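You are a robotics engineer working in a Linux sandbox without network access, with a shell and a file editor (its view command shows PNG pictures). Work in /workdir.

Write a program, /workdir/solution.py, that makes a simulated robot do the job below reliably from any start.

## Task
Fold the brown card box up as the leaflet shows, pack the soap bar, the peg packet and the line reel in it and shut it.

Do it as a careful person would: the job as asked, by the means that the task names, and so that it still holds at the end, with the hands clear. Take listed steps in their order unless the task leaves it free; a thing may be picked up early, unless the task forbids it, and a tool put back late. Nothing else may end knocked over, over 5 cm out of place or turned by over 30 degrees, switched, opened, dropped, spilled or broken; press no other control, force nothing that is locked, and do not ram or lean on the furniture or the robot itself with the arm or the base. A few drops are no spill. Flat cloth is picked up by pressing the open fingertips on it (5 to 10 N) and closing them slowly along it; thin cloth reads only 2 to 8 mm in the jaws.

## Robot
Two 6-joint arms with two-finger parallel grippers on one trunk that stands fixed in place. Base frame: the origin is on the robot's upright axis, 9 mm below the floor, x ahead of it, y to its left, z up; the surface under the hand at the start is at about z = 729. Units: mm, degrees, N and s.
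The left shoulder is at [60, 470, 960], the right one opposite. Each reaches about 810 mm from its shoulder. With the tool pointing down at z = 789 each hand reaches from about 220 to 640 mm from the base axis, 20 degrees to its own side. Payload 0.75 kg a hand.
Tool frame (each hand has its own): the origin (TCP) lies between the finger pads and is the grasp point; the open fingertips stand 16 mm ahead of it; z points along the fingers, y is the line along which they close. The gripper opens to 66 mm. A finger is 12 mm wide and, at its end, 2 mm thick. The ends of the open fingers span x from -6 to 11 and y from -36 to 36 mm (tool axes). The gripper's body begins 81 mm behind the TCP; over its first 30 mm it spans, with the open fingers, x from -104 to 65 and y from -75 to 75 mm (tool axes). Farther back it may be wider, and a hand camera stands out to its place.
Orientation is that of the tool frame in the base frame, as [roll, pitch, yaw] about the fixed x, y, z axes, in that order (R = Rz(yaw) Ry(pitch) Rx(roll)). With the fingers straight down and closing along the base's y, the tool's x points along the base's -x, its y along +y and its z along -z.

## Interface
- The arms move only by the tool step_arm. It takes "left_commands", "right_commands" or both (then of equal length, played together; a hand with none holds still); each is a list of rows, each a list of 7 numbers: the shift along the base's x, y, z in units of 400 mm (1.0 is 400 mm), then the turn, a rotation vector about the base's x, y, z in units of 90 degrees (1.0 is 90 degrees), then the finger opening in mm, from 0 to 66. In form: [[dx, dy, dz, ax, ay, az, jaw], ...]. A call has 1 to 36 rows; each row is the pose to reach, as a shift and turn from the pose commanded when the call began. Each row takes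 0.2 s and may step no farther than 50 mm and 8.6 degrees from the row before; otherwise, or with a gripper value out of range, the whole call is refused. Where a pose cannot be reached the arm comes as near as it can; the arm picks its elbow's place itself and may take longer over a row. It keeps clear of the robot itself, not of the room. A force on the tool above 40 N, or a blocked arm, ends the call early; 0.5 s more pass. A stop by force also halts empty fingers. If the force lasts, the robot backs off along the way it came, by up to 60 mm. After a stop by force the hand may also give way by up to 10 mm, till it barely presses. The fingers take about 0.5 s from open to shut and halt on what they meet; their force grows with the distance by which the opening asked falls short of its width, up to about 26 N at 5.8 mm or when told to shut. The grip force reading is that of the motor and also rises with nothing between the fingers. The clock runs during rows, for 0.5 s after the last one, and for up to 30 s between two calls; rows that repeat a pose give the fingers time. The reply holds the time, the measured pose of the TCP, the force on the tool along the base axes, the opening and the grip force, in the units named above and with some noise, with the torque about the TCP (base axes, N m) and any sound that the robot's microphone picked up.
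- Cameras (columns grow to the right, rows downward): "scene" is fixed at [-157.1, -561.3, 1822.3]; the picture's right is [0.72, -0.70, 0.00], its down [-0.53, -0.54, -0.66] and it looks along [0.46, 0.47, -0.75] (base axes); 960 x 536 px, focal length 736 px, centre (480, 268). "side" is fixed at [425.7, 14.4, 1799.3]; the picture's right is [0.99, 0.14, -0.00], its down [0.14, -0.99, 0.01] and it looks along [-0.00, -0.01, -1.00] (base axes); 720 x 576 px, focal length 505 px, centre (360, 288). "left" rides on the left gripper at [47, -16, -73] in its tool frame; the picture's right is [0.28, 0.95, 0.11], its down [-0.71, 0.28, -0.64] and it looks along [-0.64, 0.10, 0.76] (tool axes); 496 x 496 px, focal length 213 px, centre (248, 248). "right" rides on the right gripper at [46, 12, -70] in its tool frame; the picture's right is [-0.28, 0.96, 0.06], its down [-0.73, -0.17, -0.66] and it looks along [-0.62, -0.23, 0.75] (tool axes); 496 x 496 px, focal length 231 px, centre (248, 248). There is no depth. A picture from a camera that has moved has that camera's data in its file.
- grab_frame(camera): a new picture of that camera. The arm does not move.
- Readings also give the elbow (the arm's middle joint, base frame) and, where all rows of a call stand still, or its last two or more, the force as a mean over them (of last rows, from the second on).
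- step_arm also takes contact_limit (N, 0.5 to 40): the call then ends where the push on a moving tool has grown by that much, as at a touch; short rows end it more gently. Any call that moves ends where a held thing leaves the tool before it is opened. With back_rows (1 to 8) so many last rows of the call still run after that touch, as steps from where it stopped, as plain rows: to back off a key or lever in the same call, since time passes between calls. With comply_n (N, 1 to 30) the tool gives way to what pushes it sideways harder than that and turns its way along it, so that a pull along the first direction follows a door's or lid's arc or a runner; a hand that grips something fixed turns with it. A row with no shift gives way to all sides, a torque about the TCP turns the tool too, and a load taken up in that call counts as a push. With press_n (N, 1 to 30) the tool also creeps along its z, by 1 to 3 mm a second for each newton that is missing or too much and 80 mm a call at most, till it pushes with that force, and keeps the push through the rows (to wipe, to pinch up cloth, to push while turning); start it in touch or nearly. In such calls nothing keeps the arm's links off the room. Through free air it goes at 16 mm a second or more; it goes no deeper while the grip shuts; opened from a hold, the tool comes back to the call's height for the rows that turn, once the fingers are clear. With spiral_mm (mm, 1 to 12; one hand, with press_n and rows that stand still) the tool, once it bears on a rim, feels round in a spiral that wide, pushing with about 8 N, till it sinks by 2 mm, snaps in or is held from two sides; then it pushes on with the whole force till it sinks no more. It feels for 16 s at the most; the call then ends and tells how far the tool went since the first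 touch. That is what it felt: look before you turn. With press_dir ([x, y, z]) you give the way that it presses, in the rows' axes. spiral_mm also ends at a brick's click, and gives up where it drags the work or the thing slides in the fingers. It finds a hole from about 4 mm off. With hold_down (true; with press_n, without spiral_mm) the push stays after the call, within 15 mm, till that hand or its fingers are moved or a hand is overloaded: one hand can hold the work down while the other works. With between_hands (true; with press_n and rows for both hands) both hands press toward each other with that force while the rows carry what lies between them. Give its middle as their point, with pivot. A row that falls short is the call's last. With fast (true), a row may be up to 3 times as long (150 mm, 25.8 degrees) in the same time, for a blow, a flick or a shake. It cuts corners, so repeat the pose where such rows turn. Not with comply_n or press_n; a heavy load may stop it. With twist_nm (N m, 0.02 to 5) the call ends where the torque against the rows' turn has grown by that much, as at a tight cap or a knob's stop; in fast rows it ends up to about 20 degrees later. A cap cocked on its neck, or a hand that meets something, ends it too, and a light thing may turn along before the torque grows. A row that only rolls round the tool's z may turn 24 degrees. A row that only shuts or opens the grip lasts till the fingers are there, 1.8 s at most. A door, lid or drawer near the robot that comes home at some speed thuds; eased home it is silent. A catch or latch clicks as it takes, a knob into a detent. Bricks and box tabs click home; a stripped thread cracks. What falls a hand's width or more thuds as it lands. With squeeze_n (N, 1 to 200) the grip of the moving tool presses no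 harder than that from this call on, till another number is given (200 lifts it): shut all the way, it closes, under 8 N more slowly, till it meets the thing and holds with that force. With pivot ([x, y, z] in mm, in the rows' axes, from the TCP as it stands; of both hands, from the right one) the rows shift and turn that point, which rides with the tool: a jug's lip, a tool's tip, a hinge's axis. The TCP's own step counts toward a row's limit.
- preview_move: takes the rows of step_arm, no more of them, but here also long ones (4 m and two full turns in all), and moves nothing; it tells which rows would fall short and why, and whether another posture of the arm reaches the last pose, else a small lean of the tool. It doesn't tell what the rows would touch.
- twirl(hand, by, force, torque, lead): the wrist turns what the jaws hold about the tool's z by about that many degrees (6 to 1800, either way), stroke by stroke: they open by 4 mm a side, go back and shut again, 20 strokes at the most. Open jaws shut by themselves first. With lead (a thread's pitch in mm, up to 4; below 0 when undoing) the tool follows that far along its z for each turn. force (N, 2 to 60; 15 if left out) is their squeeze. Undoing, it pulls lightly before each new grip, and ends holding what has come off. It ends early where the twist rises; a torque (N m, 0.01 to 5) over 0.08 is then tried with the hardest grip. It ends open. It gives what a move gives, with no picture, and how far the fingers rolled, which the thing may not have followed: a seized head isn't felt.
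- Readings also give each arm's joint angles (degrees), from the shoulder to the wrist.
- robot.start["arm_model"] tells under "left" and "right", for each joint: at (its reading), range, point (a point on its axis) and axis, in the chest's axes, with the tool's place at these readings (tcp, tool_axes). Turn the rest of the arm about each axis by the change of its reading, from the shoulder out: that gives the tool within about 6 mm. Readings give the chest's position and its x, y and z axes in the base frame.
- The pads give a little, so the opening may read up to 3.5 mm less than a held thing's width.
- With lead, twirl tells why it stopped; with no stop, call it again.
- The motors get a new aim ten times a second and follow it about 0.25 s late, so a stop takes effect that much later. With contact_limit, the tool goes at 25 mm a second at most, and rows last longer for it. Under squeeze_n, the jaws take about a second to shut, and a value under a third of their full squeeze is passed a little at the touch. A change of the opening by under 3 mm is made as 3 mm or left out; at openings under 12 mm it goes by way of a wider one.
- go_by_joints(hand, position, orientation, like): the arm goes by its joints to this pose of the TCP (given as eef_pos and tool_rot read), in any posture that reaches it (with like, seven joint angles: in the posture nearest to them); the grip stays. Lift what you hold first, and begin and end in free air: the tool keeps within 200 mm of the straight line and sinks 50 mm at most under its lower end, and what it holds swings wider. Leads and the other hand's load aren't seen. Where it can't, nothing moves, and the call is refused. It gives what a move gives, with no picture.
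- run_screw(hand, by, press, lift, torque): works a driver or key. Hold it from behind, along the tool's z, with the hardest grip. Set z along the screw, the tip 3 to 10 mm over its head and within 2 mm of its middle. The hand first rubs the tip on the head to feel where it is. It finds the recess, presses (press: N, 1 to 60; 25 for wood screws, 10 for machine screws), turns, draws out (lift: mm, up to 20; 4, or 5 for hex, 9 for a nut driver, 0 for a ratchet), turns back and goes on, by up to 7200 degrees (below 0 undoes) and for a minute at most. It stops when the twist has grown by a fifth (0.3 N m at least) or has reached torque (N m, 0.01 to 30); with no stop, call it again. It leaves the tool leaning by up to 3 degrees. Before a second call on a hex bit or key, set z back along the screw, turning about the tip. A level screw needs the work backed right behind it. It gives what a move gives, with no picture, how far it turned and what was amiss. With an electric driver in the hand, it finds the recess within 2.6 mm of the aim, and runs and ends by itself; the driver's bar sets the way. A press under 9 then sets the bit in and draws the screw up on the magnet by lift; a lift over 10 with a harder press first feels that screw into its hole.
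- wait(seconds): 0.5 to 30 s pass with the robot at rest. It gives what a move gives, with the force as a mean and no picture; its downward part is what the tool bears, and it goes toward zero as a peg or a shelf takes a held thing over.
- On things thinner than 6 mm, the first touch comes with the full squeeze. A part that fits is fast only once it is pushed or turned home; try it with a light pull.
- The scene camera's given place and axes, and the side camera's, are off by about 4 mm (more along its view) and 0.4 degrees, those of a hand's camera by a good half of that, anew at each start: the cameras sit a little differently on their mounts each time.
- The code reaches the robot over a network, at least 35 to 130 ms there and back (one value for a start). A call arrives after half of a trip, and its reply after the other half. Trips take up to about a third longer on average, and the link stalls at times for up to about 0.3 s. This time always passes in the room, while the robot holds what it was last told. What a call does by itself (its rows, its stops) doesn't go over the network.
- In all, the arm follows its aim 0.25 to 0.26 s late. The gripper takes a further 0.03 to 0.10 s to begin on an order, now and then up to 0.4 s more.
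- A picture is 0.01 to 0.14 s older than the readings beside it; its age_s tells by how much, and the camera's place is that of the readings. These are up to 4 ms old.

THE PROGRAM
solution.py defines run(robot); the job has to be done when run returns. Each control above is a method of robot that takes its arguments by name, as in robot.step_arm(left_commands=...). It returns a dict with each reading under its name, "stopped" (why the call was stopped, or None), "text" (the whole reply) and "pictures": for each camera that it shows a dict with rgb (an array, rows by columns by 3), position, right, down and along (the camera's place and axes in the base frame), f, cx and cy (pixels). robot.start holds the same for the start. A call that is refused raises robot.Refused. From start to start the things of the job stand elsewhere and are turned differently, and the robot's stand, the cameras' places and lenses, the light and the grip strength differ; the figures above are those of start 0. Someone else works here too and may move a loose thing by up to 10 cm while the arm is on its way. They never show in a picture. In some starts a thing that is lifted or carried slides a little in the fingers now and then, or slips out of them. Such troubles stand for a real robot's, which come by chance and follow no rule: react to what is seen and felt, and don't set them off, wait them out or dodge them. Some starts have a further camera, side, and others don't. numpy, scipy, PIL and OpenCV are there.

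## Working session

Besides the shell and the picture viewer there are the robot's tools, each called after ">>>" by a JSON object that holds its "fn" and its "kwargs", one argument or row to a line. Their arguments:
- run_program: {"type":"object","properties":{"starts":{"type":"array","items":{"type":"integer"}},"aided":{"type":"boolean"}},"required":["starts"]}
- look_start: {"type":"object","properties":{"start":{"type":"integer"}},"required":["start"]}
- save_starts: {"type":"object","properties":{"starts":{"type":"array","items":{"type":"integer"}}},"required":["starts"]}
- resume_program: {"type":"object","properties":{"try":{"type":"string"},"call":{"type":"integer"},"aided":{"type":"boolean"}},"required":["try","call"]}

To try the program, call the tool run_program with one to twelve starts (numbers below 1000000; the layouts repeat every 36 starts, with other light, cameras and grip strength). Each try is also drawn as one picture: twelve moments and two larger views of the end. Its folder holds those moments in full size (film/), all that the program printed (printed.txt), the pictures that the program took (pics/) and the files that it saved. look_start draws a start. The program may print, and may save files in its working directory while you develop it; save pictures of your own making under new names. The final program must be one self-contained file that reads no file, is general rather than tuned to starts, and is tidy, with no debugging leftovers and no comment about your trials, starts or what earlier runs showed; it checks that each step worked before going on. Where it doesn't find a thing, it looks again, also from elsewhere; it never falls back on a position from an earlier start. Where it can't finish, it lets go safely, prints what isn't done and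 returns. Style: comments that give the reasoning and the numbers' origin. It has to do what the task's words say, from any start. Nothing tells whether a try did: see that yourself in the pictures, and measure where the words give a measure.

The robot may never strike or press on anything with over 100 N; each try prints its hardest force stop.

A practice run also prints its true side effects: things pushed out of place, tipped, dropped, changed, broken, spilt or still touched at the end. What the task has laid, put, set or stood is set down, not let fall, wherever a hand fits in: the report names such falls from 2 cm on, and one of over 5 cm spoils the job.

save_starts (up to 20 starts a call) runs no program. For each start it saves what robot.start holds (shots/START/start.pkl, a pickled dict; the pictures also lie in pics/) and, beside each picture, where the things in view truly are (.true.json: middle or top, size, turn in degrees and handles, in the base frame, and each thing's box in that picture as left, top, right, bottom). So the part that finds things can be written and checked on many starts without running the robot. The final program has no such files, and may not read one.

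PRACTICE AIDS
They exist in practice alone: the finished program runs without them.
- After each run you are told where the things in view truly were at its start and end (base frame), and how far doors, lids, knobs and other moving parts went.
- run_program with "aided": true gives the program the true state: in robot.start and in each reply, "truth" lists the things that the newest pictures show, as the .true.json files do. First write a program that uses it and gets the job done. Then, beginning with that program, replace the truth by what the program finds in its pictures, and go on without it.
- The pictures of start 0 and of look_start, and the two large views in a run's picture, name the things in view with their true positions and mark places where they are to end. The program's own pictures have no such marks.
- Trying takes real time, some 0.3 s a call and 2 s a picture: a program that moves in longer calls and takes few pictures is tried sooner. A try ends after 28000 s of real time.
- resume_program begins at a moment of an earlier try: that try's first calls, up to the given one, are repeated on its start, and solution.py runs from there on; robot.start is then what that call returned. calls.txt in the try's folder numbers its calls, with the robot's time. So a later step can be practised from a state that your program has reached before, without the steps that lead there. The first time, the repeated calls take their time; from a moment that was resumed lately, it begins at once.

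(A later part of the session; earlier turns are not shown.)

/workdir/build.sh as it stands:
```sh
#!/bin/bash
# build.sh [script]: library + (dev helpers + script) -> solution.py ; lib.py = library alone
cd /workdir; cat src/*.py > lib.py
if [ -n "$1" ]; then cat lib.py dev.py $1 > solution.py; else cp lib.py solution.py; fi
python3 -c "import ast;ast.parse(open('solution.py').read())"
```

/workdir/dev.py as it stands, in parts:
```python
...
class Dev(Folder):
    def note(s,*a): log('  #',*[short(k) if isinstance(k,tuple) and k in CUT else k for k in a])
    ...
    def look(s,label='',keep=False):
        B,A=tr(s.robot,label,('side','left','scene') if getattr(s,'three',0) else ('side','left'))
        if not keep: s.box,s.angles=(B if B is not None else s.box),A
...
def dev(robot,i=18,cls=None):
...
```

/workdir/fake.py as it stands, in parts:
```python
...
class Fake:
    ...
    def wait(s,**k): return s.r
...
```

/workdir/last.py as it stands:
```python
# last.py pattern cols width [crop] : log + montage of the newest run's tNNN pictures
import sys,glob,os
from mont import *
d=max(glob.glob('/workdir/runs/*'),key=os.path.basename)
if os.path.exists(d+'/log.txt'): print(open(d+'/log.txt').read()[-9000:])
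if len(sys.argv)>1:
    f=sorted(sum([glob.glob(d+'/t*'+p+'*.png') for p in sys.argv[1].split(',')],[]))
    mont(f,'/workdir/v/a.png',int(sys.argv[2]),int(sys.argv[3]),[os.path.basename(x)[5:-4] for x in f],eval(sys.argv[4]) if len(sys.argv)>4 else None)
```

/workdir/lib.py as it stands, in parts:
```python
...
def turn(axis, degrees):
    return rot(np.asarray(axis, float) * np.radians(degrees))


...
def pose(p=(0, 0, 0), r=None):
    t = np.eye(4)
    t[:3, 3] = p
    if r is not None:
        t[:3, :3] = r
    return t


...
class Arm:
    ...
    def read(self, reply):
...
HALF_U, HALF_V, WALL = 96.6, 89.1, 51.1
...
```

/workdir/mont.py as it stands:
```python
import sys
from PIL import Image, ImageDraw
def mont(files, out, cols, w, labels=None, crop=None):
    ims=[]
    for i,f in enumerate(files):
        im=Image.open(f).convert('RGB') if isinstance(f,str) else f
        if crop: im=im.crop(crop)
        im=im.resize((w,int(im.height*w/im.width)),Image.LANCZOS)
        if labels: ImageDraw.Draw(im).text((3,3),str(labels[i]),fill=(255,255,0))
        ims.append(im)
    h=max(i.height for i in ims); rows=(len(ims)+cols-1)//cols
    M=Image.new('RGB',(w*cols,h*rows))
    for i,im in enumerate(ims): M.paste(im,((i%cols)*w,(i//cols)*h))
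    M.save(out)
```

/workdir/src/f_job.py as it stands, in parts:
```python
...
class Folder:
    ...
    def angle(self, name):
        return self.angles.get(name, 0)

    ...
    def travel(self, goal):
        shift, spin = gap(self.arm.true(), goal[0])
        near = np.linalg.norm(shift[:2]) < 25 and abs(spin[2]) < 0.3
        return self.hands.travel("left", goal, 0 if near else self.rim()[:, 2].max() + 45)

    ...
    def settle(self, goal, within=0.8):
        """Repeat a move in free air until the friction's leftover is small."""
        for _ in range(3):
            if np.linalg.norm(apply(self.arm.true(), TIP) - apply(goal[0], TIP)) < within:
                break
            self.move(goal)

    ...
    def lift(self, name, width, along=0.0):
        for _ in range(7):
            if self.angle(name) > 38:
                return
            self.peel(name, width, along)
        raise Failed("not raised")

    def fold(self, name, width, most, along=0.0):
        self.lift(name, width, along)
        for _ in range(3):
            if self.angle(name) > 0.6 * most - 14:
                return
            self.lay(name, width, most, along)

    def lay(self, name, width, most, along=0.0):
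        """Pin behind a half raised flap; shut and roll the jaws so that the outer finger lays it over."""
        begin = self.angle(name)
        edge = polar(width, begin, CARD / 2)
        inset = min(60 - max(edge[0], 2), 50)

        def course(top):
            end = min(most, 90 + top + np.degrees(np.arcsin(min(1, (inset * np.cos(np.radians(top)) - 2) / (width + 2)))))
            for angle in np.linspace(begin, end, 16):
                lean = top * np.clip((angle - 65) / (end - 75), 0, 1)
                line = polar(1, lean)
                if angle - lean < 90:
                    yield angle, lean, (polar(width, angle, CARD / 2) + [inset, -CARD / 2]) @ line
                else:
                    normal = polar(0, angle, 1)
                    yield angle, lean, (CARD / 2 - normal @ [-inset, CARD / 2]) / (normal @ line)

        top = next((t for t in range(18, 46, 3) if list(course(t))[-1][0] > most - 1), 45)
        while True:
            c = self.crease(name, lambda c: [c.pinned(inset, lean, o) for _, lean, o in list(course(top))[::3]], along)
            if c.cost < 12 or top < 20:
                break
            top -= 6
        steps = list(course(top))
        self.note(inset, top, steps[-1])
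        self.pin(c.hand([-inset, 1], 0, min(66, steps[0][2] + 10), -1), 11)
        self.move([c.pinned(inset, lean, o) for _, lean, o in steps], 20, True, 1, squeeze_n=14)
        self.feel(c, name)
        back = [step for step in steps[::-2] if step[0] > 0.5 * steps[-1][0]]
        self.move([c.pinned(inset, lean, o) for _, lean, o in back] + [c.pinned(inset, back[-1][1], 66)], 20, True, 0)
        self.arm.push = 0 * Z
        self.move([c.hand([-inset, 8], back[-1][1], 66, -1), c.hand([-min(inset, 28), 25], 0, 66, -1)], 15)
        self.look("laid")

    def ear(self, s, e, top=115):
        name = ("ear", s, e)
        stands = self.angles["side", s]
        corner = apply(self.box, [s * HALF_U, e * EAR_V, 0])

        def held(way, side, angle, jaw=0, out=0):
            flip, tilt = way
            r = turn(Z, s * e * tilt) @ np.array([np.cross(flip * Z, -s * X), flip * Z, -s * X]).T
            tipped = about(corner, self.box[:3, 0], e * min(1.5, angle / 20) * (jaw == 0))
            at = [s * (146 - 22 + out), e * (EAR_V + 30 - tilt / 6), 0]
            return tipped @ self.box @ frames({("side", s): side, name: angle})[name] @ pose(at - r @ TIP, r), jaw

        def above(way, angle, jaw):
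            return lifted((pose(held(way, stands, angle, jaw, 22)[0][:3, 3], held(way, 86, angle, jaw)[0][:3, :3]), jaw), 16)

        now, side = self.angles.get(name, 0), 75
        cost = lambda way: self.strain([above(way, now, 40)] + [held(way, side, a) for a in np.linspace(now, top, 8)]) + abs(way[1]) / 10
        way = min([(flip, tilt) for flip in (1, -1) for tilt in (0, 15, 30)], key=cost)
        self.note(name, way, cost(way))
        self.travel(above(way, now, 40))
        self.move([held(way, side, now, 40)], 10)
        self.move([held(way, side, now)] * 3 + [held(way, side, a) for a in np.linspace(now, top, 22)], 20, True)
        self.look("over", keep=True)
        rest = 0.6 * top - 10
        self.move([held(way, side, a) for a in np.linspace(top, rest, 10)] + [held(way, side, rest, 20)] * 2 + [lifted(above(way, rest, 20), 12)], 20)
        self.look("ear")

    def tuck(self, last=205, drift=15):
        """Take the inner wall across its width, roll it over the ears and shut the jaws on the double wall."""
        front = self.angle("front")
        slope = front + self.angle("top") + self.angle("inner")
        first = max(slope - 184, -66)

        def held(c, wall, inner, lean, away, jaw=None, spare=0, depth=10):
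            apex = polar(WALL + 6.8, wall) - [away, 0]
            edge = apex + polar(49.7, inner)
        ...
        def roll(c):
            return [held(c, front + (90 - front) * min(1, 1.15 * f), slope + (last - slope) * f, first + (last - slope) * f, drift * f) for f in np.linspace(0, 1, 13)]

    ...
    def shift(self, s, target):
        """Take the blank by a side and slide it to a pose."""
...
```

```bash
cd /workdir && python3 last.py | sed 's/np.float64//g' | cut -c1-130 | grep -v "# crease"
```

```text
resumed 22_80_58_153 [ 22.1  80.1  57.7 152.8]
12 begin [408.  340.3 720. ] yaw -7.5 tilt 0 
  # -4.2
    in -9.7,1.5 out 50.4,-3.0 (-3.4) F [-5.   1.4 25.1] o 60.2 g 5.8  
    in -8.5,3.5 out 25.9,43.0 (58.9) F [-15.    3.6  27. ] o 52.4 g 5.5 61.3 
25 free [419.6 339.5 720. ] yaw -6.5 tilt 0 s-=27.9
    in -13.5,1.8 out 42.6,-0.6 (-0.8) F [-2.9  1.6 22.8] o 56.1 g 7.2  
    in -14.5,2.6 out 10.3,27.8 (69.6) F [-5.8  2.5 20. ] o 35.4 g 0.2 102.4 
37 free [419.1 340.8 720. ] yaw -6.9 tilt 0 s-=50.3
  # 26.281805147887297 36 ((147.0), (36.0), (15.574403432630557))
    in -21.7,2.7 out -8.6,12.5 (124.6) F [-12.8   3.3  24. ] o 16.3 g 1.4 134.2 
49 laid [423.4 340.  720. ] yaw -7.0 tilt 0 s-=69.3
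  # 40.627813839718144 18 ((147.0), (18.0), (28.763392770391857))
    in -36.8,2.0 out -8.1,11.5 (124.9) F [-10.6   2.1  20. ] o 30.3 g 5.3 133.2 
61 laid [427.6 339.8 719.9] yaw -6.9 tilt 0 s-=72.8
  # 43.55192893577794 18 ((147.0), (18.0), (30.812669615638715))
    in -40.5,2.3 out -9.1,12.6 (125.8) F [-11.5   2.2  18.9] o 33.0 g 6.0 134.4 
72 laid [432.1 338.3 719.9] yaw -6.7 tilt 0 s-=75.7
  # -2.5
    in -6.3,1.7 out 50.8,-0.5 (-0.5) F [12.1 -2.  14.1] o 57.1 g 7.7  
    in -6.8,2.2 out 38.8,18.2 (25.1) F [ 4.8 -0.7 14.1] o 48.3 g 0.2 5.6 
85 free [425.1 339.8 719.9] yaw -7.4 tilt 0 s-=75.5 s+=5.6 e++=0.8
    in -10.4,1.7 out 49.8,-0.6 (-0.7) F [ 1.3 -0.2 17.9] o 60.2 g 9.1  
    in -7.7,4.7 out 23.1,39.7 (59.8) F [-1.   1.3  4.2] o 46.6 g 6.4 51.8 
98 free [416.8 340.8 719.8] yaw -7.9 tilt 0 s-=75.3 s+=24.6 e++=0.8
    in -12.4,1.8 out 44.0,-0.3 (-0.4) F [ 5.5 -2.7 15.8] o 56.4 g 7.5  
    in -11.7,4.0 out 18.0,36.3 (63.6) F [ 9.1  0.3 15.7] o 43.9 g 6.0 86.0 
111 free [404.9 343.1 720. ] yaw -8.8 tilt 0 s-=75.1 s+=40.8 e++=0.8
  # 20.402763810609102 42 ((146.35185225456397), (42.0), (11.91128514447084))
    in -17.1,3.3 out -9.5,10.1 (133.2) F [ 6.4  0.2 12.8] o 10.2 g 1.6 126.4 
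123 laid [394.4 346.6 719.9] yaw -9.2 tilt 0 s-=75.0 s+=64.9 e++=0.8
  # 37.055613179094976 18 ((146.7575352713266), (18.0), (26.34304655212838))
    in -32.6,2.6 out -6.9,11.3 (121.3) F [10.1 -2.5  5.7] o 27.2 g 2.7 108.7 
134 laid [385.3 348.5 719.9] yaw -9.8 tilt 0 s-=75.0 s+=64.9 e++=0.8
  # 37.055613179094976 18 ((146.7575352713266), (18.0), (26.34304655212838))
    in -32.9,2.8 out -6.8,11.6 (120.4) F [10.9 -3.3  7.7] o 27.5 g 3.1 111.1 
144 laid [374.3 351.2 719.9] yaw -10.4 tilt 0 s-=74.9 s+=65.0 e++=0.8
150 shifted [406.  334.4 720. ] yaw -0.4 tilt 0 s-=74.9 s+=64.0 e++=0.8
  # e++ (-1, 0) 0.0
155 over [409.  334.6 720. ] yaw -0.3 tilt 0 s-=74.7 s+=75.9 e++=115.0
158 ear [408.9 334.6 719.9] yaw -0.7 tilt 0 s-=74.7 s+=65.2 e++=60.2
  # e-+ (-1, 30) 3.0
163 over [406.5 333.  720. ] yaw -0.9 tilt 0 s-=76.3 e-+=114.8 s+=65.0 e++=60.1
166 ear [406.8 333.2 720. ] yaw -0.8 tilt 0 s-=75.3 e-+=60.1 s+=65.0 e++=60.1
  # e+- (1, 0) 2.9763951622981892
171 over [409.5 335.9 720.1] yaw -1.2 tilt 0 s-=75.2 e-+=60.0 s+=76.9 e+-=115.1 e++=60.1
174 ear [407.8 336.  719.9] yaw -1.5 tilt 0 s-=75.2 e-+=59.9 s+=65.3 e+-=59.7 e++=60.1
  # e-- (1, 30) 3.0
179 over [406.4 336.5 720. ] yaw -1.8 tilt 0 s-=76.5 e--=115.3 e-+=59.9 s+=65.2 e+-=59.7 e++=60.0
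182 ear [406.8 336.6 719.9] yaw -2.0 tilt 0 s-=75.1 e--=60.4 e-+=59.9 s+=65.2 e+-=59.7 e++=60.0
  # -3.8
    in 0.8,0.5 out 48.0,-2.5 (-3.0) F [ 5.  -7.7 13.2] o 47.3 g 7.4  
    in 0.2,2.8 out 32.0,36.3 (48.7) F [-2.5 -3.6 23.3] o 46.2 g 9.3 [-0.1, 6.8, 42.7] 
192 free [406.9 338.6 720. ] yaw -1.9 tilt 0 inner=17.2 s-=75.1 e--=60.3 e-+=59.9 s+=65.2 e+-=59.6 e++=60.0
    in -2.2,1.5 out 46.1,-0.1 (-0.2) F [ 0.4 -1.5 12.5] o 48.3 g 6.0  
    in 0.7,3.8 out 29.8,35.7 (50.2) F [ 4.5 -6.4 15.9] o 43.2 g 6.6 [-0.1, 5.9, 61.6] 
205 free [407.4 342.6 720. ] yaw -2.2 tilt 0 inner=28.9 s-=75.1 e--=60.2 e-+=59.9 s+=65.2 e+-=59.5 e++=59.9
    in -0.1,1.2 out 41.7,-0.1 (-0.2) F [ 4.2 -5.4 16.8] o 41.8 g 5.9  
    in 0.4,3.5 out 25.9,30.5 (49.6) F [ 2.4 -6.2 16.3] o 37.1 g 5.9 [-0.1, 4.6, 76.8] 
218 free [408.  347.1 720.1] yaw -2.2 tilt 0 inner=36.9 s-=75.1 e--=60.1 e-+=59.8 s+=65.1 e+-=59.4 e++=59.9
    in -1.0,1.6 out 33.0,0.3 (0.6) F [ 3.6 -2.5 17.6] o 34.0 g 3.2  
    in -1.2,3.5 out 18.1,23.7 (52.6) F [ 3.1 -2.  15.6] o 27.9 g 0.0 [-0.1, 8.4, 91.5] 
229 free [409.4 348.7 719.9] yaw -2.6 tilt 0 top=1.0 inner=45.6 s-=75.1 e--=60.0 e-+=59.7 s+=65.1 e+-=59.4 e++=59.8
  # 24.226470224999815 18 ((130.0), (18.0), (20.5554164309647))
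    in -20.3,2.3 out -0.0,9.0 (90.1) F [ 7.3 -8.   8.1] o 21.4 g 4.8 [-0.0, 9.9, 98.8] 
239 laid [408.2 356.6 720. ] yaw -2.6 tilt 0 top=1.1 inner=52.1 s-=75.1 e--=60.0 e-+=59.7 s+=65.1 e+-=59.3 e++=59.8
  # 28.365307836313956 18 ((130.0), (18.0), (23.97494702082857))
    in -27.5,2.5 out -1.9,10.7 (99.9) F [ 6.1 -4.8 12. ] o 26.9 g 8.0 [-0.0, 12.3, 102.2] 
251 laid [407.4 362.9 720. ] yaw -2.7 tilt 0 top=1.4 inner=56.1 s-=75.1 e--=59.9 e-+=59.6 s+=65.0 e+-=59.3 e++=59.7
  # 31.118050884575887 18 ((130.0), (18.0), (26.24927859494848))
    in -27.6,2.7 out -3.1,10.6 (106.3) F [ 4.1 -4.6  4.6] o 25.8 g 0.0 [-0.0, 4.9, 95.5] 
263 laid [407.4 376.  720. ] yaw -2.6 tilt 0 top=1.3 inner=56.3 s-=75.1 e--=59.8 e-+=59.5 s+=65.0 e+-=59.2 e++=59.5
  # -0.8
    in 7.4,1.5 out 59.4,1.4 (1.3) F [ 6.5 -9.2 12.9] o 52.0 g 2.0  
    in 0.8,3.0 out 32.3,35.5 (47.7) F [-0.4 -4.9 15.1] o 45.2 g 0.1 [0.0, -0.0, 21.6] 
276 free [406.2 388.4 720. ] yaw -3.3 tilt 0 inner=21.7 s-=75.1 e--=59.8 e-+=59.5 s+=65.0 e+-=59.1 e++=59.5
  # -1.0
    in 7.0,1.9 out 59.7,1.5 (1.4) F [ 5.4 -8.1  9.4] o 52.7 g 2.1  
    in 1.3,3.2 out 33.2,36.1 (47.4) F [-1.6 -5.5 15.6] o 45.9 g 0.0 [0.0, -0.0, 20.0] 
289 free [406.2 402.3 719.9] yaw -3.8 tilt 0 inner=20.1 s-=75.1 e--=59.8 e-+=59.5 s+=65.0 e+-=59.1 e++=59.5
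  # -1.0
    in 7.5,1.7 out 60.5,1.5 (1.4) F [ 4.1 -8.4  9.1] o 53.0 g 3.5  
    in 1.0,3.1 out 33.0,36.3 (47.7) F [-3.2 -4.1 15.8] o 46.2 g 0.1 [0.0, -0.1, 19.4] 
302 free [407.7 413.5 720. ] yaw -4.2 tilt 0 inner=19.4 s-=75.1 e--=59.7 e-+=59.4 s+=64.9 e+-=59.1 e++=59.5
  # -1.1
    in 8.1,2.1 out 60.1,1.6 (1.6) F [ 5.1 -8.1  9.9] o 52.0 g 2.7  
    in 2.2,3.3 out 33.7,35.7 (46.7) F [-2.9 -5.5 16.9] o 45.2 g 0.0 [0.0, 0.0, 19.1] 
315 free [409.4 428.8 720. ] yaw -5.2 tilt 0 inner=19.2 s-=75.1 e--=59.7 e-+=59.4 s+=64.9 e+-=59.1 e++=59.5
  # -1.2
    in 7.7,2.0 out 60.4,1.6 (1.6) F [ 5.2 -9.2 11. ] o 52.7 g 2.9  
    in 1.6,3.2 out 31.8,34.5 (47.3) F [-2.6 -4.9 15.1] o 43.5 g 0.1 [0.0, -0.0, 19.0] 
328 free [410.2 443.6 720. ] yaw -6.0 tilt 0 inner=19.0 s-=75.1 e--=59.7 e-+=59.4 s+=64.9 e+-=59.1 e++=59.5
  # -1.3
    in 6.6,2.6 out 59.0,1.9 (1.8) F [ 5.4 -8.  11.7] o 52.4 g 3.0  
    in 1.2,3.1 out 31.6,34.7 (47.7) F [-3.1 -4.6 16.2] o 43.9 g 0.1 [0.0, 0.0, 18.9] 
341 free [409.7 458.8 720. ] yaw -6.8 tilt 0 inner=19.0 s-=75.1 e--=59.7 e-+=59.4 s+=64.9 e+-=59.1 e++=59.5
  # -1.3
    in 6.6,2.4 out 59.0,1.7 (1.7) F [ 2.7 -7.  10.7] o 52.4 g 3.1  
    in 1.7,3.6 out 31.8,34.6 (47.4) F [-3.5 -6.2 16.1] o 43.2 g 0.1 [0.0, 0.0, 19.0] 
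354 free [410.9 474.1 720. ] yaw -7.9 tilt 0 inner=19.0 s-=75.1 e--=59.7 e-+=59.4 s+=64.9 e+-=59.0 e++=59.5
FAILED not raised
```

```bash
cd /workdir
python3 - <<'E'
s=open('src/f_job.py').read()
s=s.replace("        top = next((t for t in range(18, 46, 3) if list(course(t))[-1][0] > most - 1), 45)\n","        top = min(45, 75 - inset)\n")
s=s.replace("min(66, steps[0][2] + 10), -1), 11)","min(66, steps[0][2] + 10), -1), 15)")
s=s.replace("self.note(inset, top, steps[-1])","self.note(np.round([inset, *steps[-1]]))")
s=s.replace('''            return [held(c, front + (90 - front) * min(1, 1.15 * f), slope + (last - slope) * f, first + (last - slope) * f, drift * f) for f in np.linspace(0, 1, 13)]''',
'''            keys = np.array([[front, slope, 0], [66, 178, 5], [80, 185, drift - 5], [90, last, drift]])
            steps = np.array([np.interp(np.arange(13), [0, 6, 9, 12], k) for k in keys.T]).T
            return [held(c, wall, inner, first + inner - slope, away) for wall, inner, away in steps]''')
s=s.replace("drift=15","drift=20")
open('src/f_job.py','w').write(s)
E
cat > x/f1.py <<'E'
def main(robot):
    J=dev(robot); J.look('begin')
    if J.fake:
        J.box=pose([408,340,720]); J.look=lambda l,keep=False:J.angles.update({n:{'free':47}.get(l,80) for n in (('side',1),('side',-1),'inner','front')}); J.look('free')
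    J.fold('inner',49.7,168)
    J.lift('front',59.3)
    J.shift(1,pose([390,345,J.box[2,3]],turn(Z,-3)))
    J.tuck()
E
./build.sh x/f1.py; python3 fake.py 18
```

```text
18 ok 11 20
```

>>> {"fn": "resume_program", "kwargs": {
  "try": "046_start18",
  "call": 229,
  "aided": true
}}

```text
start 18: the program ran to its end; ended at 456 s after 66 calls; force stops 0; side effects: none; picture: runs/047_start18/film.png
truly, at the start (base frame, mm): brown card box middle [392.0, 46.0, 720.0], turned -4.0 degrees; soap bar middle [319.0, -212.0, 734.0], turned 91.0 degrees; brown card box inside top [392.0, 48.0, 721.0], turned -4.0 degrees; peg packet middle [422.0, -238.0, 734.0], turned -42.0 degrees; line reel middle [489.0, -291.0, 734.0], turned 123.0 degrees; small white tray middle [406.0, -248.0, 725.0], turned -103.0 degrees; brown card box inner wall middle [381.0, -126.0, 720.0], turned to -0.0 degrees (shut 90.0, open 0.0); brown card box left side middle [270.0, 54.0, 720.0], turned to 0.0 degrees (shut 90.0, open 0.0); brown card box wall top middle [382.0, -97.0, 720.0], turned to -0.0 degrees (shut 90.0, open 0.0); brown card box back wall middle [399.0, 161.0, 720.0], turned to -0.0 degrees (shut 90.0, open 0.0); brown card box left back ear middle [278.0, 168.0, 720.0], turned to 0.0 degrees (shut 90.0, open 0.0); brown card box front wall middle [384.0, -69.0, 720.0], turned to -0.0 degrees (shut 90.0, open 0.0); brown card box left front ear middle [263.0, -61.0, 720.0], turned to -0.0 degrees (shut 90.0, open 0.0); brown card box right side middle [514.0, 38.0, 720.0], turned to 0.0 degrees (shut 90.0, open 0.0); brown card box right front ear middle [506.0, -77.0, 720.0], turned to -0.0 degrees (shut 90.0, open 0.0); brown card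 box right back ear middle [521.0, 152.0, 720.0], turned to 0.0 degrees (shut 90.0, open 0.0)
truly, at the end (base frame, mm): brown card box middle [405.0, 392.0, 720.0], turned -3.0 degrees; soap bar middle [319.0, -212.0, 734.0], turned 91.0 degrees; brown card box inside top [405.0, 394.0, 721.0], turned -3.0 degrees; peg packet middle [422.0, -238.0, 734.0], turned -42.0 degrees; line reel middle [489.0, -291.0, 734.0], turned 123.0 degrees; brown card box inner wall middle [399.0, 278.0, 785.0], turned to 71.5 degrees (shut 90.0, open 0.0); brown card box wall top middle [399.0, 267.0, 761.0], turned to 0.6 degrees (shut 90.0, open 0.0); brown card box front wall middle [400.0, 286.0, 739.0], turned to 48.4 degrees (shut 90.0, open 0.0); brown card box right front ear middle [489.0, 289.0, 756.0], turned to 64.2 degrees (shut 90.0, open 0.0); brown card box left front ear middle [319.0, 300.0, 754.0], turned to 68.8 degrees (shut 90.0, open 0.0); brown card box right side middle [516.0, 386.0, 741.0], turned to 56.4 degrees (shut 90.0, open 0.0); brown card box left side middle [299.0, 398.0, 744.0], turned to 67.6 degrees (shut 90.0, open 0.0); brown card box right back ear middle [500.0, 487.0, 755.0], turned to 59.5 degrees (shut 90.0, open 0.0); brown card box left back ear middle [327.0, 496.0, 753.0], turned to 59.4 degrees (shut 90.0, open 0.0); brown card box back wall middle [411.0, 507.0, 720.0], turned to -0.0 degrees (shut 90.0, open 0.0); small white tray middle [406.0, -248.0, 725.0], turned -103.0 degrees
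truly, parts that move: brown card box inner wall turns from 90 (shut) to 0 (open) degrees: -0 at the start, -0.1 to 154.9 on the way, 71.5 at the end; brown card box left side turns from 90 (shut) to 0 (open) degrees: 0 at the start, 0 to 134.4 on the way, 67.6 at the end; brown card box wall top turns from 90 (shut) to 0 (open) degrees: -0 at the start, -0.2 to 11.8 on the way, 0.6 at the end; brown card box back wall turns from 90 (shut) to 0 (open) degrees: -0 at the start, -0.5 to 0.2 on the way, -0 at the end; brown card box left back ear turns from 90 (shut) to 0 (open) degrees: 0 at the start, -0.4 to 114.8 on the way, 59.4 at the end; brown card box front wall turns from 90 (shut) to 0 (open) degrees: -0 at the start, -0.5 to 98.7 on the way, 48.4 at the end; brown card box left front ear turns from 90 (shut) to 0 (open) degrees: -0 at the start, -0.4 to 116.2 on the way, 68.8 at the end; brown card box right side turns from 90 (shut) to 0 (open) degrees: 0 at the start, 0 to 126.4 on the way, 56.4 at the end
```

```bash
cd /workdir && python3 last.py | sed 's/np.float64//g' | cut -c1-130 | grep -v "# crease"
```

```text
resumed 360_81_36_154 [360.3  81.2  35.9 154.4]
229 begin [409.4 348.7 719.9] yaw -2.6 tilt 0 top=1.0 inner=45.6 s-=75.1 e--=60.0 e-+=59.7 s+=65.1 e+-=59.4 e++=59.8
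  # [ 24. 152.  45.  12.]
    in -19.8,3.4 out -12.4,10.8 (139.0) F [ 1.8 -6.3 15.7] o 10.5 g 1.3 [-0.0, 9.7, 139.6] 
238 laid [406.9 356.1 719.9] yaw -2.3 tilt 0 top=1.4 inner=72.1 s-=75.0 e--=60.3 e-+=59.7 s+=64.6 e+-=59.6 e++=59.8
  # [ 43. 164.  32.  16.]
    in -37.7,3.3 out -24.5,11.6 (154.7) F [ 2.6 -6.2 16.3] o 15.6 g 0.1 [0.0, 9.2, 152.7] 
249 laid [405.8 363.  720. ] yaw -2.2 tilt 0 top=1.4 inner=81.1 s-=74.4 e--=60.3 e-+=59.7 s+=62.1 e+-=59.6 e++=59.7
  # [ 50. 168.  25.  17.]
    in -46.3,3.0 out -30.6,10.4 (161.2) F [ 0.3 -3.4 18.7] o 17.3 g 0.8 [0.0, 11.8, 154.9] 
260 laid [405.1 368.3 719.9] yaw -2.0 tilt 0 top=1.3 inner=85.9 s-=72.0 e--=60.3 e-+=59.6 s+=50.4 e+-=57.6 e++=59.7
  # -2.8
    in 1.7,1.2 out 58.8,-1.4 (-1.4) F [ 6.2 -6.5 14.5] o 57.1 g 7.4  
    in 0.4,3.5 out 38.5,44.2 (49.0) F [-2.3 -5.2 19.8] o 55.8 g 7.0 [48.5, 3.2, 88.3] 
271 free [406.  375.  719.9] yaw -2.5 tilt 0 front=20.8 top=1.5 inner=86.3 s-=67.7 e--=60.3 e-+=59.6 s+=50.6 e+-=59.6 e++=59.6
    in -5.5,1.6 out 52.0,-0.5 (-0.6) F [ 2.4 -1.9 19.9] o 57.5 g 9.0  
    in -1.9,3.5 out 31.9,40.3 (51.6) F [-2.8 -6.9 20.7] o 50.0 g 5.0 [73.4, 1.5, 77.0] 
282 free [406.8 381.5 719.8] yaw -2.5 tilt 0 front=34.0 top=1.5 inner=80.4 s-=66.3 e--=60.3 e-+=59.5 s+=51.2 e+-=59.6 e++=59.5
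    in -12.5,1.8 out 40.8,-0.7 (-0.9) F [ 1.3  2.3 18.4] o 53.4 g 3.8  
    in -10.0,3.8 out 16.1,31.5 (62.9) F [-1.6 -2.8 18.9] o 38.1 g 4.0 [98.7, 0.6, 62.5] 
293 free [405.2 392.1 720.1] yaw -3.0 tilt 0 front=48.4 inner=71.5 s-=67.6 e--=68.8 e-+=59.4 s+=56.4 e+-=64.2 e++=59.5
FAILED the left arm does not reach [544. 389. 783.]
```

```bash
cd /workdir
cat > x/f1.py <<'E'
def main(robot):
    J=dev(robot); J.look('begin')
    J.tuck()
E
./build.sh x/f1.py; sed -n 260,268p runs/044_start18/calls.txt
```

```text
260 417.9 s step_arm
261 420.0 s step_arm
262 422.4 s step_arm
263 422.4 s grab_frame
264 424.8 s step_arm
265 424.9 s grab_frame
266 425.1 s grab_frame
267 430.5 s step_arm
268 431.9 s step_arm
```

>>> {"fn": "resume_program", "kwargs": {
  "try": "044_start18",
  "call": 264,
  "aided": true
}}

```text
start 18: the program ran to its end; ended at 456 s after 32 calls; force stops 0; side effects: none; picture: runs/048_start18/film.png
truly, at the start (base frame, mm): brown card box middle [392.0, 46.0, 720.0], turned -4.0 degrees; soap bar middle [319.0, -212.0, 734.0], turned 91.0 degrees; brown card box inside top [392.0, 48.0, 721.0], turned -4.0 degrees; peg packet middle [422.0, -238.0, 734.0], turned -42.0 degrees; line reel middle [489.0, -291.0, 734.0], turned 123.0 degrees; small white tray middle [406.0, -248.0, 725.0], turned -103.0 degrees; brown card box inner wall middle [381.0, -126.0, 720.0], turned to -0.0 degrees (shut 90.0, open 0.0); brown card box left side middle [270.0, 54.0, 720.0], turned to 0.0 degrees (shut 90.0, open 0.0); brown card box wall top middle [382.0, -97.0, 720.0], turned to -0.0 degrees (shut 90.0, open 0.0); brown card box back wall middle [399.0, 161.0, 720.0], turned to -0.0 degrees (shut 90.0, open 0.0); brown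 card box left back ear middle [278.0, 168.0, 720.0], turned to 0.0 degrees (shut 90.0, open 0.0); brown card box front wall middle [384.0, -69.0, 720.0], turned to -0.0 degrees (shut 90.0, open 0.0); brown card box left front ear middle [263.0, -61.0, 720.0], turned to -0.0 degrees (shut 90.0, open 0.0); brown card box right side middle [514.0, 38.0, 720.0], turned to 0.0 degrees (shut 90.0, open 0.0); brown card box right front ear middle [506.0, -77.0, 720.0], turned to -0.0 degrees (shut 90.0, open 0.0); brown card box right back ear middle [521.0, 152.0, 720.0], turned to 0.0 degrees (shut 90.0, open 0.0)
truly, at the end (base frame, mm): brown card box middle [432.0, 452.0, 720.0], turned -8.0 degrees; soap bar middle [319.0, -212.0, 734.0], turned 91.0 degrees; brown card box inside top [432.0, 454.0, 721.0], turned -8.0 degrees; peg packet middle [422.0, -238.0, 734.0], turned -42.0 degrees; line reel middle [489.0, -291.0, 734.0], turned 123.0 degrees; brown card box inner wall middle [414.0, 328.0, 777.0], turned to 78.2 degrees (shut 90.0, open 0.0); brown card box wall top middle [413.0, 321.0, 752.0], turned to -0.0 degrees (shut 90.0, open 0.0); brown card box front wall middle [416.0, 344.0, 735.0], turned to 36.2 degrees (shut 90.0, open 0.0); brown card box right front ear middle [499.0, 347.0, 754.0], turned to 72.3 degrees (shut 90.0, open 0.0); brown card box left front ear middle [339.0, 372.0, 754.0], turned to 76.9 degrees (shut 90.0, open 0.0); brown card box right side middle [538.0, 437.0, 743.0], turned to 65.9 degrees (shut 90.0, open 0.0); brown card box left side middle [326.0, 468.0, 744.0], turned to 67.3 degrees (shut 90.0, open 0.0); brown card box right back ear middle [526.0, 533.0, 754.0], turned to 75.4 degrees (shut 90.0, open 0.0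); brown card box left back ear middle [365.0, 555.0, 754.0], turned to 76.3 degrees (shut 90.0, open 0.0); small white tray middle [406.0, -248.0, 725.0], turned -103.0 degrees; brown card box back wall middle [448.0, 566.0, 720.0], turned to -0.1 degrees (shut 90.0, open 0.0)
truly, parts that move: brown card box inner wall turns from 90 (shut) to 0 (open) degrees: -0 at the start, -0 to 97.2 on the way, 78.2 at the end; brown card box left side turns from 90 (shut) to 0 (open) degrees: 0 at the start, 0 to 68.5 on the way, 67.3 at the end; brown card box wall top turns from 90 (shut) to 0 (open) degrees: -0 at the start, -2.5 to 10.3 on the way, -0 at the end; brown card box back wall turns from 90 (shut) to 0 (open) degrees: -0 at the start, -0.2 to 0.3 on the way, -0.1 at the end; brown card box left back ear turns from 90 (shut) to 0 (open) degrees: 0 at the start, 0 to 76.6 on the way, 76.3 at the end; brown card box front wall turns from 90 (shut) to 0 (open) degrees: -0 at the start, -0 to 99.6 on the way, 36.2 at the end; brown card box left front ear turns from 90 (shut) to 0 (open) degrees: -0 at the start, -0 to 122.7 on the way, 76.9 at the end; brown card box right side turns from 90 (shut) to 0 (open) degrees: 0 at the start, 0 to 65.9 on the way, 65.9 at the end
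MOVE 441.2 stopped in row 3 (left hand): the held thing left the tool; the commanded pose is now the measured one []
```

```bash
cd /workdir && python3 last.py | sed 's/np.float64//g' | cut -c1-130
```

```text
resumed 425_83_55_154 [424.8  83.4  55.2 154.5]
264 begin [431.  389.9 719.9] yaw -8.7 tilt 0 front=47.9 top=0.9 inner=71.3 s-=67.2 e--=77.3 e-+=76.4 s+=64.5 e+-=72.6 e++=75.4
  # crease front 1.4 (0, -1)
    in 2.9,88.8 out 32.1,30.1 (43.2) F [ 6.5 -9.8 -6.7] o 65.6 g 0.0 [36.2, 0.7, 71.3] 
    in 5.3,80.5 out 27.3,35.3 (52.3) F [ 1.1 -1.1  1.8] o 50.3 g 11.9 [36.1, -2.5, 79.4] 
    in -17.7,66.4 out 22.9,38.0 (58.9) F [ 9.  -6.  -4.6] o 49.6 g 11.8 [47.3, 1.0, 95.2] 
    in -25.8,48.3 out 19.9,43.7 (65.6) F [ 7.1 -5.  -2.1] o 45.9 g 11.7 [58.6, 1.5, 97.2] 
    in -47.4,43.5 out -5.6,44.5 (97.2) F [ 0.1  0.  -0.3] o 41.8 g 0.1 [54.3, 1.4, 86.8] 
    in -57.0,27.9 out -17.9,42.7 (112.8) F [ 1.7 -1.3  3.2] o 41.8 g 0.2 [49.6, 1.4, 86.6] 
    in -55.7,14.3 out -17.8,23.9 (126.7) F [-6.8  1.7  3.6] o 39.1 g 0.1 [39.4, 1.2, 86.5] 
    in -50.4,12.6 out -18.0,16.7 (137.1) F [-8.5  3.1  9.8] o 32.6 g 7.2 [32.2, 1.5, 86.5] 
    in -47.8,11.2 out -16.3,11.5 (144.7) F [-3.8  4.4  8.1] o 31.6 g 9.2 [26.2, 1.6, 86.5] 
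    in -40.6,12.5 out -11.4,12.4 (132.5) F [-7.9  4.8  8.5] o 29.2 g 5.1 [25.9, 2.0, 86.5] 
    in -39.3,12.7 out -11.8,12.6 (133.0) F [-4.5  3.7 14.7] o 27.5 g 33.2 [25.6, 7.7, 86.5] 
289 tucked [430.1 453.5 719.8] yaw -8.5 tilt 0 front=25.6 top=7.7 inner=86.5 s-=67.3 e--=77.0 e-+=76.3 s+=65.9 e+-=72.3 e++=75.4
    in -38.9,12.2 out -11.7,12.1 (134.1) F [-4.3  2.7 27.5] o 27.2 g 33.0 [24.9, 10.3, 86.5] 
294 free [431.8 452.4 719.8] yaw -8.2 tilt 0 front=36.2 inner=78.2 s-=67.3 e--=76.9 e-+=76.3 s+=65.9 e+-=72.3 e++=75.4
```

```bash
cd /workdir && python3 -c "
from mont import *
import glob
f=sorted(glob.glob('runs/048_start18/pics/*left*.png'))[2:6]
mont(f,'v/a.png',4,480,None,None)"
```

```text
(no output)
```

View /workdir/v/a.png

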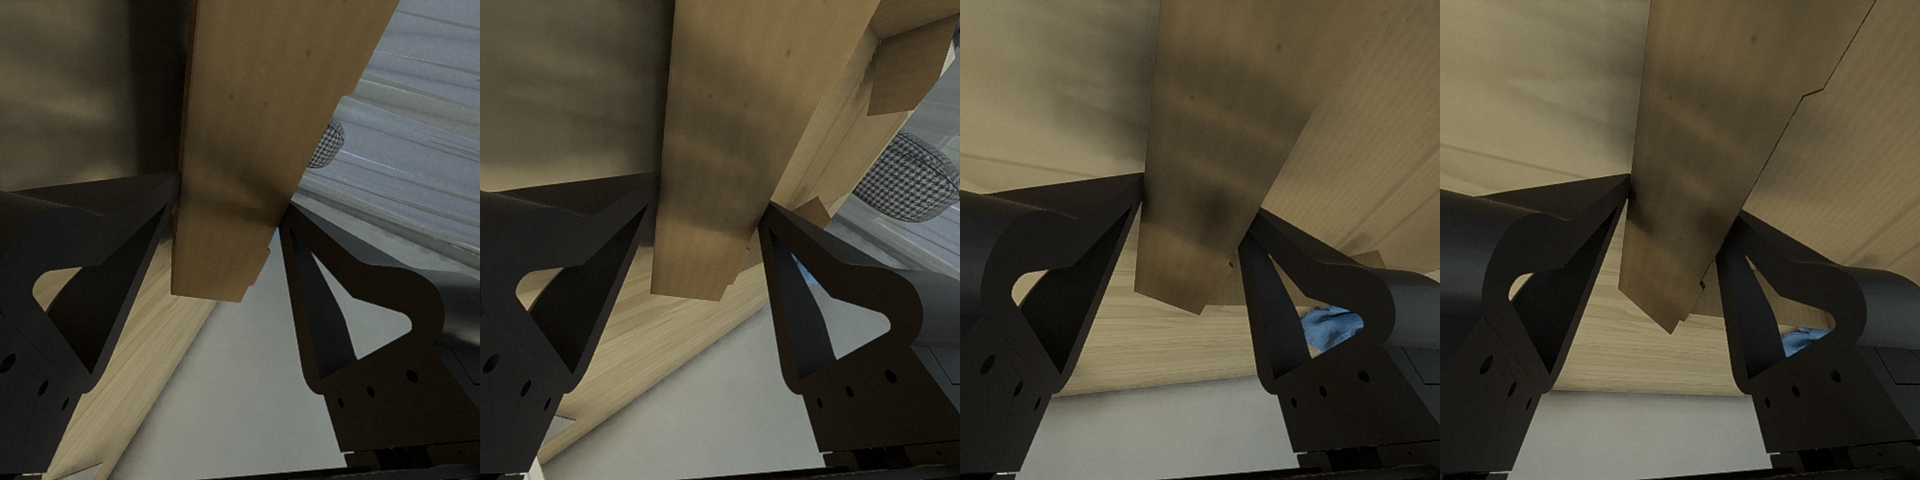

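```bash
cd /workdir
python3 - <<'E'
s=open('src/f_job.py').read()
s=s.replace("abs(spin[2]) < 0.3","np.linalg.norm(spin) < 0.6")
s=s.replace("for _, lean, o in steps], 20, True, 1, squeeze_n=14)","for _, lean, o in steps], 20, True, 1, squeeze_n=18)")
s=s.replace('''    def fold(self, name, width, most, along=0.0):''','''    def fold(self, name, width, most, enough, along=0.0):''')
s=s.replace("for _ in range(3):\n            if self.angle(name) > 0.6 * most - 14","for _ in range(4):\n            if self.angle(name) > enough")
s=s.replace("def ear(self, s, e, top=115)","def ear(self, s, e, top=150)")
s=s.replace("top = min(45, 75 - inset)","top = min(45, 80 - inset)")
s=s.replace("now, side = self.angles.get(name, 0), 75","now, side = self.angles.get(name, 0), 77")
open('src/f_job.py','w').write(s)
E
cat > x/f1.py <<'E'
def main(robot):
    J=dev(robot); J.look('begin')
    if J.fake:
        J.box=pose([408,340,720]); J.look=lambda l,keep=False:J.angles.update({n:{'free':47}.get(l,85) for n in (('side',1),('side',-1),'inner','front')}); J.look('free')
    for s in (-1,1): J.fold(('side',s),WALL,162,83)
    J.shift(1,pose([408,335,J.box[2,3]]))
    for e in (1,-1):
        for s in (1,-1): J.ear(s,e)
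E
./build.sh x/f1.py; python3 fake.py 18; sed -n 36,38p runs/046_start18/calls.txt
```

```text
18 ok 32 120
36 60.3 s grab_frame
37 62.6 s step_arm
38 62.7 s grab_frame
```

>>> {"fn": "resume_program", "kwargs": {
  "try": "046_start18",
  "call": 37,
  "aided": true
}}

```text
start 18: the program ran to its end; ended at 405 s after 214 calls; force stops 2, the hardest at 49 N; side effects: none; picture: runs/049_start18/film.png
truly, at the start (base frame, mm): brown card box middle [392.0, 46.0, 720.0], turned -4.0 degrees; soap bar middle [319.0, -212.0, 734.0], turned 91.0 degrees; brown card box inside top [392.0, 48.0, 721.0], turned -4.0 degrees; peg packet middle [422.0, -238.0, 734.0], turned -42.0 degrees; line reel middle [489.0, -291.0, 734.0], turned 123.0 degrees; small white tray middle [406.0, -248.0, 725.0], turned -103.0 degrees; brown card box inner wall middle [381.0, -126.0, 720.0], turned to -0.0 degrees (shut 90.0, open 0.0); brown card box left side middle [270.0, 54.0, 720.0], turned to 0.0 degrees (shut 90.0, open 0.0); brown card box wall top middle [382.0, -97.0, 720.0], turned to -0.0 degrees (shut 90.0, open 0.0); brown card box back wall middle [399.0, 161.0, 720.0], turned to -0.0 degrees (shut 90.0, open 0.0); brown card box left back ear middle [278.0, 168.0, 720.0], turned to 0.0 degrees (shut 90.0, open 0.0); brown card box front wall middle [384.0, -69.0, 720.0], turned to -0.0 degrees (shut 90.0, open 0.0); brown card box left front ear middle [263.0, -61.0, 720.0], turned to -0.0 degrees (shut 90.0, open 0.0); brown card box right side middle [514.0, 38.0, 720.0], turned to 0.0 degrees (shut 90.0, open 0.0); brown card box right front ear middle [506.0, -77.0, 720.0], turned to -0.0 degrees (shut 90.0, open 0.0); brown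 card box right back ear middle [521.0, 152.0, 720.0], turned to 0.0 degrees (shut 90.0, open 0.0)
truly, at the end (base frame, mm): brown card box middle [429.0, 344.0, 720.0], turned -2.0 degrees; soap bar middle [319.0, -212.0, 734.0], turned 91.0 degrees; brown card box inside top [430.0, 346.0, 721.0], turned -2.0 degrees; peg packet middle [422.0, -238.0, 734.0], turned -42.0 degrees; line reel middle [489.0, -291.0, 734.0], turned 123.0 degrees; brown card box left front ear middle [351.0, 257.0, 752.0], turned to 80.4 degrees (shut 90.0, open 0.0); brown card box left side middle [327.0, 349.0, 745.0], turned to 76.1 degrees (shut 90.0, open 0.0); brown card box front wall middle [425.0, 230.0, 720.0], turned to 0.3 degrees (shut 90.0, open 0.0); brown card box wall top middle [424.0, 201.0, 720.0], turned to -0.0 degrees (shut 90.0, open 0.0); brown card box inner wall middle [423.0, 173.0, 720.0], turned to -0.0 degrees (shut 90.0, open 0.0); brown card box right front ear middle [504.0, 247.0, 753.0], turned to 71.7 degrees (shut 90.0, open 0.0); brown card box left back ear middle [358.0, 438.0, 751.0], turned to 80.3 degrees (shut 90.0, open 0.0); brown card box right side middle [534.0, 340.0, 744.0], turned to 71.2 degrees (shut 90.0, open 0.0); brown card box back wall middle [434.0, 459.0, 720.0], turned to -0.0 degrees (shut 90.0, open 0.0); brown card box right back ear middle [512.0, 435.0, 753.0], turned to 74.2 degrees (shut 90.0, open 0.0); small white tray middle [406.0, -248.0, 725.0], turned -103.0 degrees
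truly, parts that move: brown card box inner wall turns from 90 (shut) to 0 (open) degrees: -0 at the start, -0.1 to -0 on the way, -0 at the end; brown card box left side turns from 90 (shut) to 0 (open) degrees: 0 at the start, 0 to 146.8 on the way, 76.1 at the end; brown card box wall top turns from 90 (shut) to 0 (open) degrees: -0 at the start, -0.1 to -0 on the way, -0 at the end; brown card box back wall turns from 90 (shut) to 0 (open) degrees: -0 at the start, -0.5 to 0.8 on the way, -0 at the end; brown card box left back ear turns from 90 (shut) to 0 (open) degrees: 0 at the start, -27 to 149.9 on the way, 80.3 at the end; brown card box front wall turns from 90 (shut) to 0 (open) degrees: -0 at the start, -0.1 to 0.8 on the way, 0.3 at the end; brown card box left front ear turns from 90 (shut) to 0 (open) degrees: -0 at the start, -27 to 149.7 on the way, 80.4 at the end; brown card box right side turns from 90 (shut) to 0 (open) degrees: 0 at the start, 0 to 135.8 on the way, 71.2 at the end
MOVE 74.9 stopped in row 17 (left hand): the force on the tool passed its limit at 40 N (the readings are from after the stop); the commanded pose is now the measured one []
MOVE 91.3 stopped in row 2 (left hand): the force on the tool passed its limit at 49 N (the readings are from after the stop); the commanded pose is now the measured one []
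MOVE 263.0 stopped in row 17 (left hand): the held thing left the tool; the commanded pose is now the measured one []
```

```bash
cd /workdir && python3 last.py | sed 's/np.float64//g' | cut -c1-130 | grep -v "# crease"
```

```text
resumed 63_63_70_154 [ 62.6  63.1  69.7 154.3]
37 begin [419.1 340.8 720. ] yaw -6.9 tilt 0 s-=50.3
  # [ 26. 153.  45.  13.]
    in -20.5,3.9 out -11.1,13.8 (129.0) F [ 2.5 -1.7  2. ] o 13.6 g 2.0 136.1 
49 laid [420.9 340.3 719.9] yaw -7.2 tilt 0 s-=72.1 e--=-0.8 e-+=-0.8
  # [ 43. 162.  37.  16.]
    in -35.2,3.5 out -20.7,14.8 (144.4) F [-18.1   3.6  27.3] o 18.4 g 11.5 145.3 
61 laid [435.2 339.9 719.9] yaw -6.1 tilt 0 s-=78.0 e--=-6.7 e-+=-6.7
  # [ 48. 162.  32.  19.]
    in -43.7,3.1 out -24.5,15.4 (147.9) F [-14.6   4.   26. ] o 22.8 g 9.6 146.8 
72 laid [443.8 336.7 720. ] yaw -7.2 tilt 0 s-=81.9 e--=-6.1 e-+=-6.2
  # [ 50. 162.  30.  21.]
    in -43.1,2.6 out -22.8,14.9 (146.8) F [-16.7   2.8  27.2] o 23.8 g 9.2 146.5 
84 laid [454.  335.3 720. ] yaw -6.9 tilt 0 s-=83.5 e--=-8.6 e-+=-8.6
  # -2.5
    in -7.8,1.8 out 50.0,-0.2 (-0.2) F [15.8 -3.6 12.8] o 57.8 g 7.9  
    in -9.6,1.9 out 36.7,17.9 (25.9) F [ 9.5 -2.8 13.8] o 49.0 g 0.1 0.1 
97 free [446.9 336.6 719.9] yaw -7.1 tilt 0 s-=83.4 e--=-8.6 e-+=-8.6? e++=0.8
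  # -2.8
    in -6.5,1.7 out 50.3,-0.5 (-0.6) F [14.1 -3.1 13.8] o 56.8 g 7.0  
    in -8.4,2.0 out 36.4,17.2 (25.3) F [ 8.  -2.3 14.7] o 47.3 g 0.1 0.0 
110 free [439.8 338.1 719.9] yaw -7.6 tilt 0 s-=83.3 e--=-8.6 e-+=-8.6? e++=0.8
  # -2.8
    in -6.6,1.7 out 50.4,-0.7 (-0.8) F [12.6 -3.2 14.3] o 57.1 g 8.4  
    in -7.9,2.2 out 38.4,18.1 (25.3) F [ 9.9 -2.3 12.7] o 49.0 g 0.0 0.0 
123 free [432.2 339.7 719.9] yaw -8.3 tilt 0 s-=83.2 e--=-8.6 e-+=-8.6? e++=0.8
  # -2.8
    in -7.6,1.6 out 49.8,-0.9 (-1.0) F [12.6 -3.2 14. ] o 57.5 g 8.4  
    in -8.4,2.1 out 44.5,20.9 (25.1) F [13.9 -3.6 10.7] o 56.1 g 8.6 25.7 
134 free [425.5 341.7 719.9] yaw -8.8 tilt 0 s-=83.1 e--=-8.6 e-+=-8.6? s+=6.9 e++=0.8
    in -11.5,1.5 out 49.7,-0.8 (-1.0) F [ 7.9 -3.3 16.4] o 61.2 g 7.9  
    in -9.5,3.9 out 21.8,39.4 (61.1) F [ 8.6 -0.7 15.4] o 47.3 g 3.6 54.5 
147 free [414.4 344.4 719.9] yaw -9.5 tilt 0 s-=82.9 e--=-8.6 e-+=-8.6 s+=26.1 e++=0.8
    in -11.5,1.9 out 44.8,-0.4 (-0.5) F [ 3.6 -2.2 16.7] o 56.4 g 7.7  
    in -9.6,4.1 out 18.5,34.6 (61.9) F [ 8.4 -0.4 17.7] o 41.5 g 5.9 89.5 
160 free [403.9 346.7 719.9] yaw -10.1 tilt 0 s-=82.8 e--=-8.6 e-+=-8.6 s+=42.8 e++=0.8
  # [ 22. 145.  39.  13.]
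    in -17.6,3.6 out -8.2,11.4 (125.7) F [ 7.4  1.2 15.6] o 12.2 g 4.6 132.4 
171 laid [398.4 349.1 719.9] yaw -10.5 tilt 0 s-=82.7 e--=-8.6 e-+=-8.6 s+=67.6
  # [ 39. 162.  41.  14.]
    in -33.3,5.3 out -23.3,14.1 (148.9) F [ 1.8 -0.7  3.4] o 13.3 g 2.6 133.3 
183 laid [382.9 355.7 719.9] yaw -12.4 tilt 0 s-=82.6 e--=-8.6 e-+=-8.6? s+=74.5 e+-=-1.1 e++=-1.2
  # [ 45. 162.  35.  17.]
    in -40.2,3.3 out -25.3,14.1 (150.8) F [ 8.9 -1.6 15.8] o 18.4 g 2.6 135.5 
195 laid [364.9 360.8 720. ] yaw -14.0 tilt 0 s-=82.5 e--=-8.6 e-+=-8.6? s+=77.0 e+-=-1.2 e++=-1.2
  # [ 47. 162.  33.  19.]
    in -42.8,3.3 out -25.7,14.5 (150.6) F [10.2 -2.8 14.7] o 20.4 g 3.0 135.8 
207 laid [347.1 366.5 720. ] yaw -15.6 tilt 0 s-=82.4 e--=-8.6 e-+=-8.6? s+=78.5 e+-=-1.2 e++=-1.2
213 shifted [409.  336.5 720. ] yaw -0.4 tilt 0 s-=82.4 e--=-8.6 e-+=-8.6? s+=78.3 e+-=-1.1 e++=-1.2
  # e++ (-1, 0) 0.0
219 over [423.2 319.9 720.1] yaw 9.1 tilt 0 s-=82.4 e--=-8.6? e-+=-8.6 s+=74.7 e+-=-1.1 e++=138.2
222 ear [423.1 321.4 719.9] yaw 8.8 tilt 0 front=0.7 s-=82.4 e--=-8.6? e-+=-8.6 s+=72.6 e+-=-1.1 e++=74.2
  # e-+ (-1, 30) 3.0
228 over [416.2 322.  719.8] yaw 9.0 tilt 0 s-=79.4 e--=-8.6 e-+=149.9 s+=72.6 e+-=-1.1? e++=74.2
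231 ear [417.5 321.2 719.9] yaw 9.3 tilt 0 s-=76.5 e--=-8.6 e-+=80.5 s+=72.6 e+-=-1.1? e++=74.2
  # e+- (1, 0) 6.060953443592624
237 over [431.8 346.  720.6] yaw -1.6 tilt 0 s-=76.5 e--=-8.6 e-+=80.3 s+=73.8 e+-=136.3 e++=74.2
240 ear [430.4 343.4 719.9] yaw -1.8 tilt 0 s-=76.5 e--=-8.6 e-+=80.3 s+=71.2 e+-=71.7 e++=74.2
  # e-- (1, 30) 3.0
246 over [429.3 344.7 719.9] yaw -2.1 tilt 0 s-=78.5 e--=149.7 e-+=80.3 s+=71.2 e+-=71.7 e++=74.2
249 ear [429.5 344.6 719.9] yaw -2.3 tilt 0 s-=76.1 e--=80.4 e-+=80.3 s+=71.2 e+-=71.7 e++=74.2
```

```bash
cd /workdir
python3 - <<'E'
s=open('src/f_job.py').read()
s=s.replace("def lay(self, name, width, most, along=0.0):","def lay(self, name, width, most, along=0.0, hold=0):")
s=s.replace("squeeze_n=18)\n","squeeze_n=18)\n        if hold:\n            self.robot.wait(seconds=hold)\n")
open('src/f_job.py','w').write(s)
E
cat > x/f1.py <<'E'
def main(robot):
    J=dev(robot); J.look('begin')
    for h in (5,25,30): J.lay(('side',1),WALL,143,hold=h)
    J.robot.wait(seconds=30); J.look('later')
E
./build.sh x/f1.py; sed -n 158,162p runs/049_start18/calls.txt
```

```text
158 233.5 s step_arm
159 233.5 s grab_frame
160 236.1 s step_arm
161 236.2 s grab_frame
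162 236.4 s grab_frame
```

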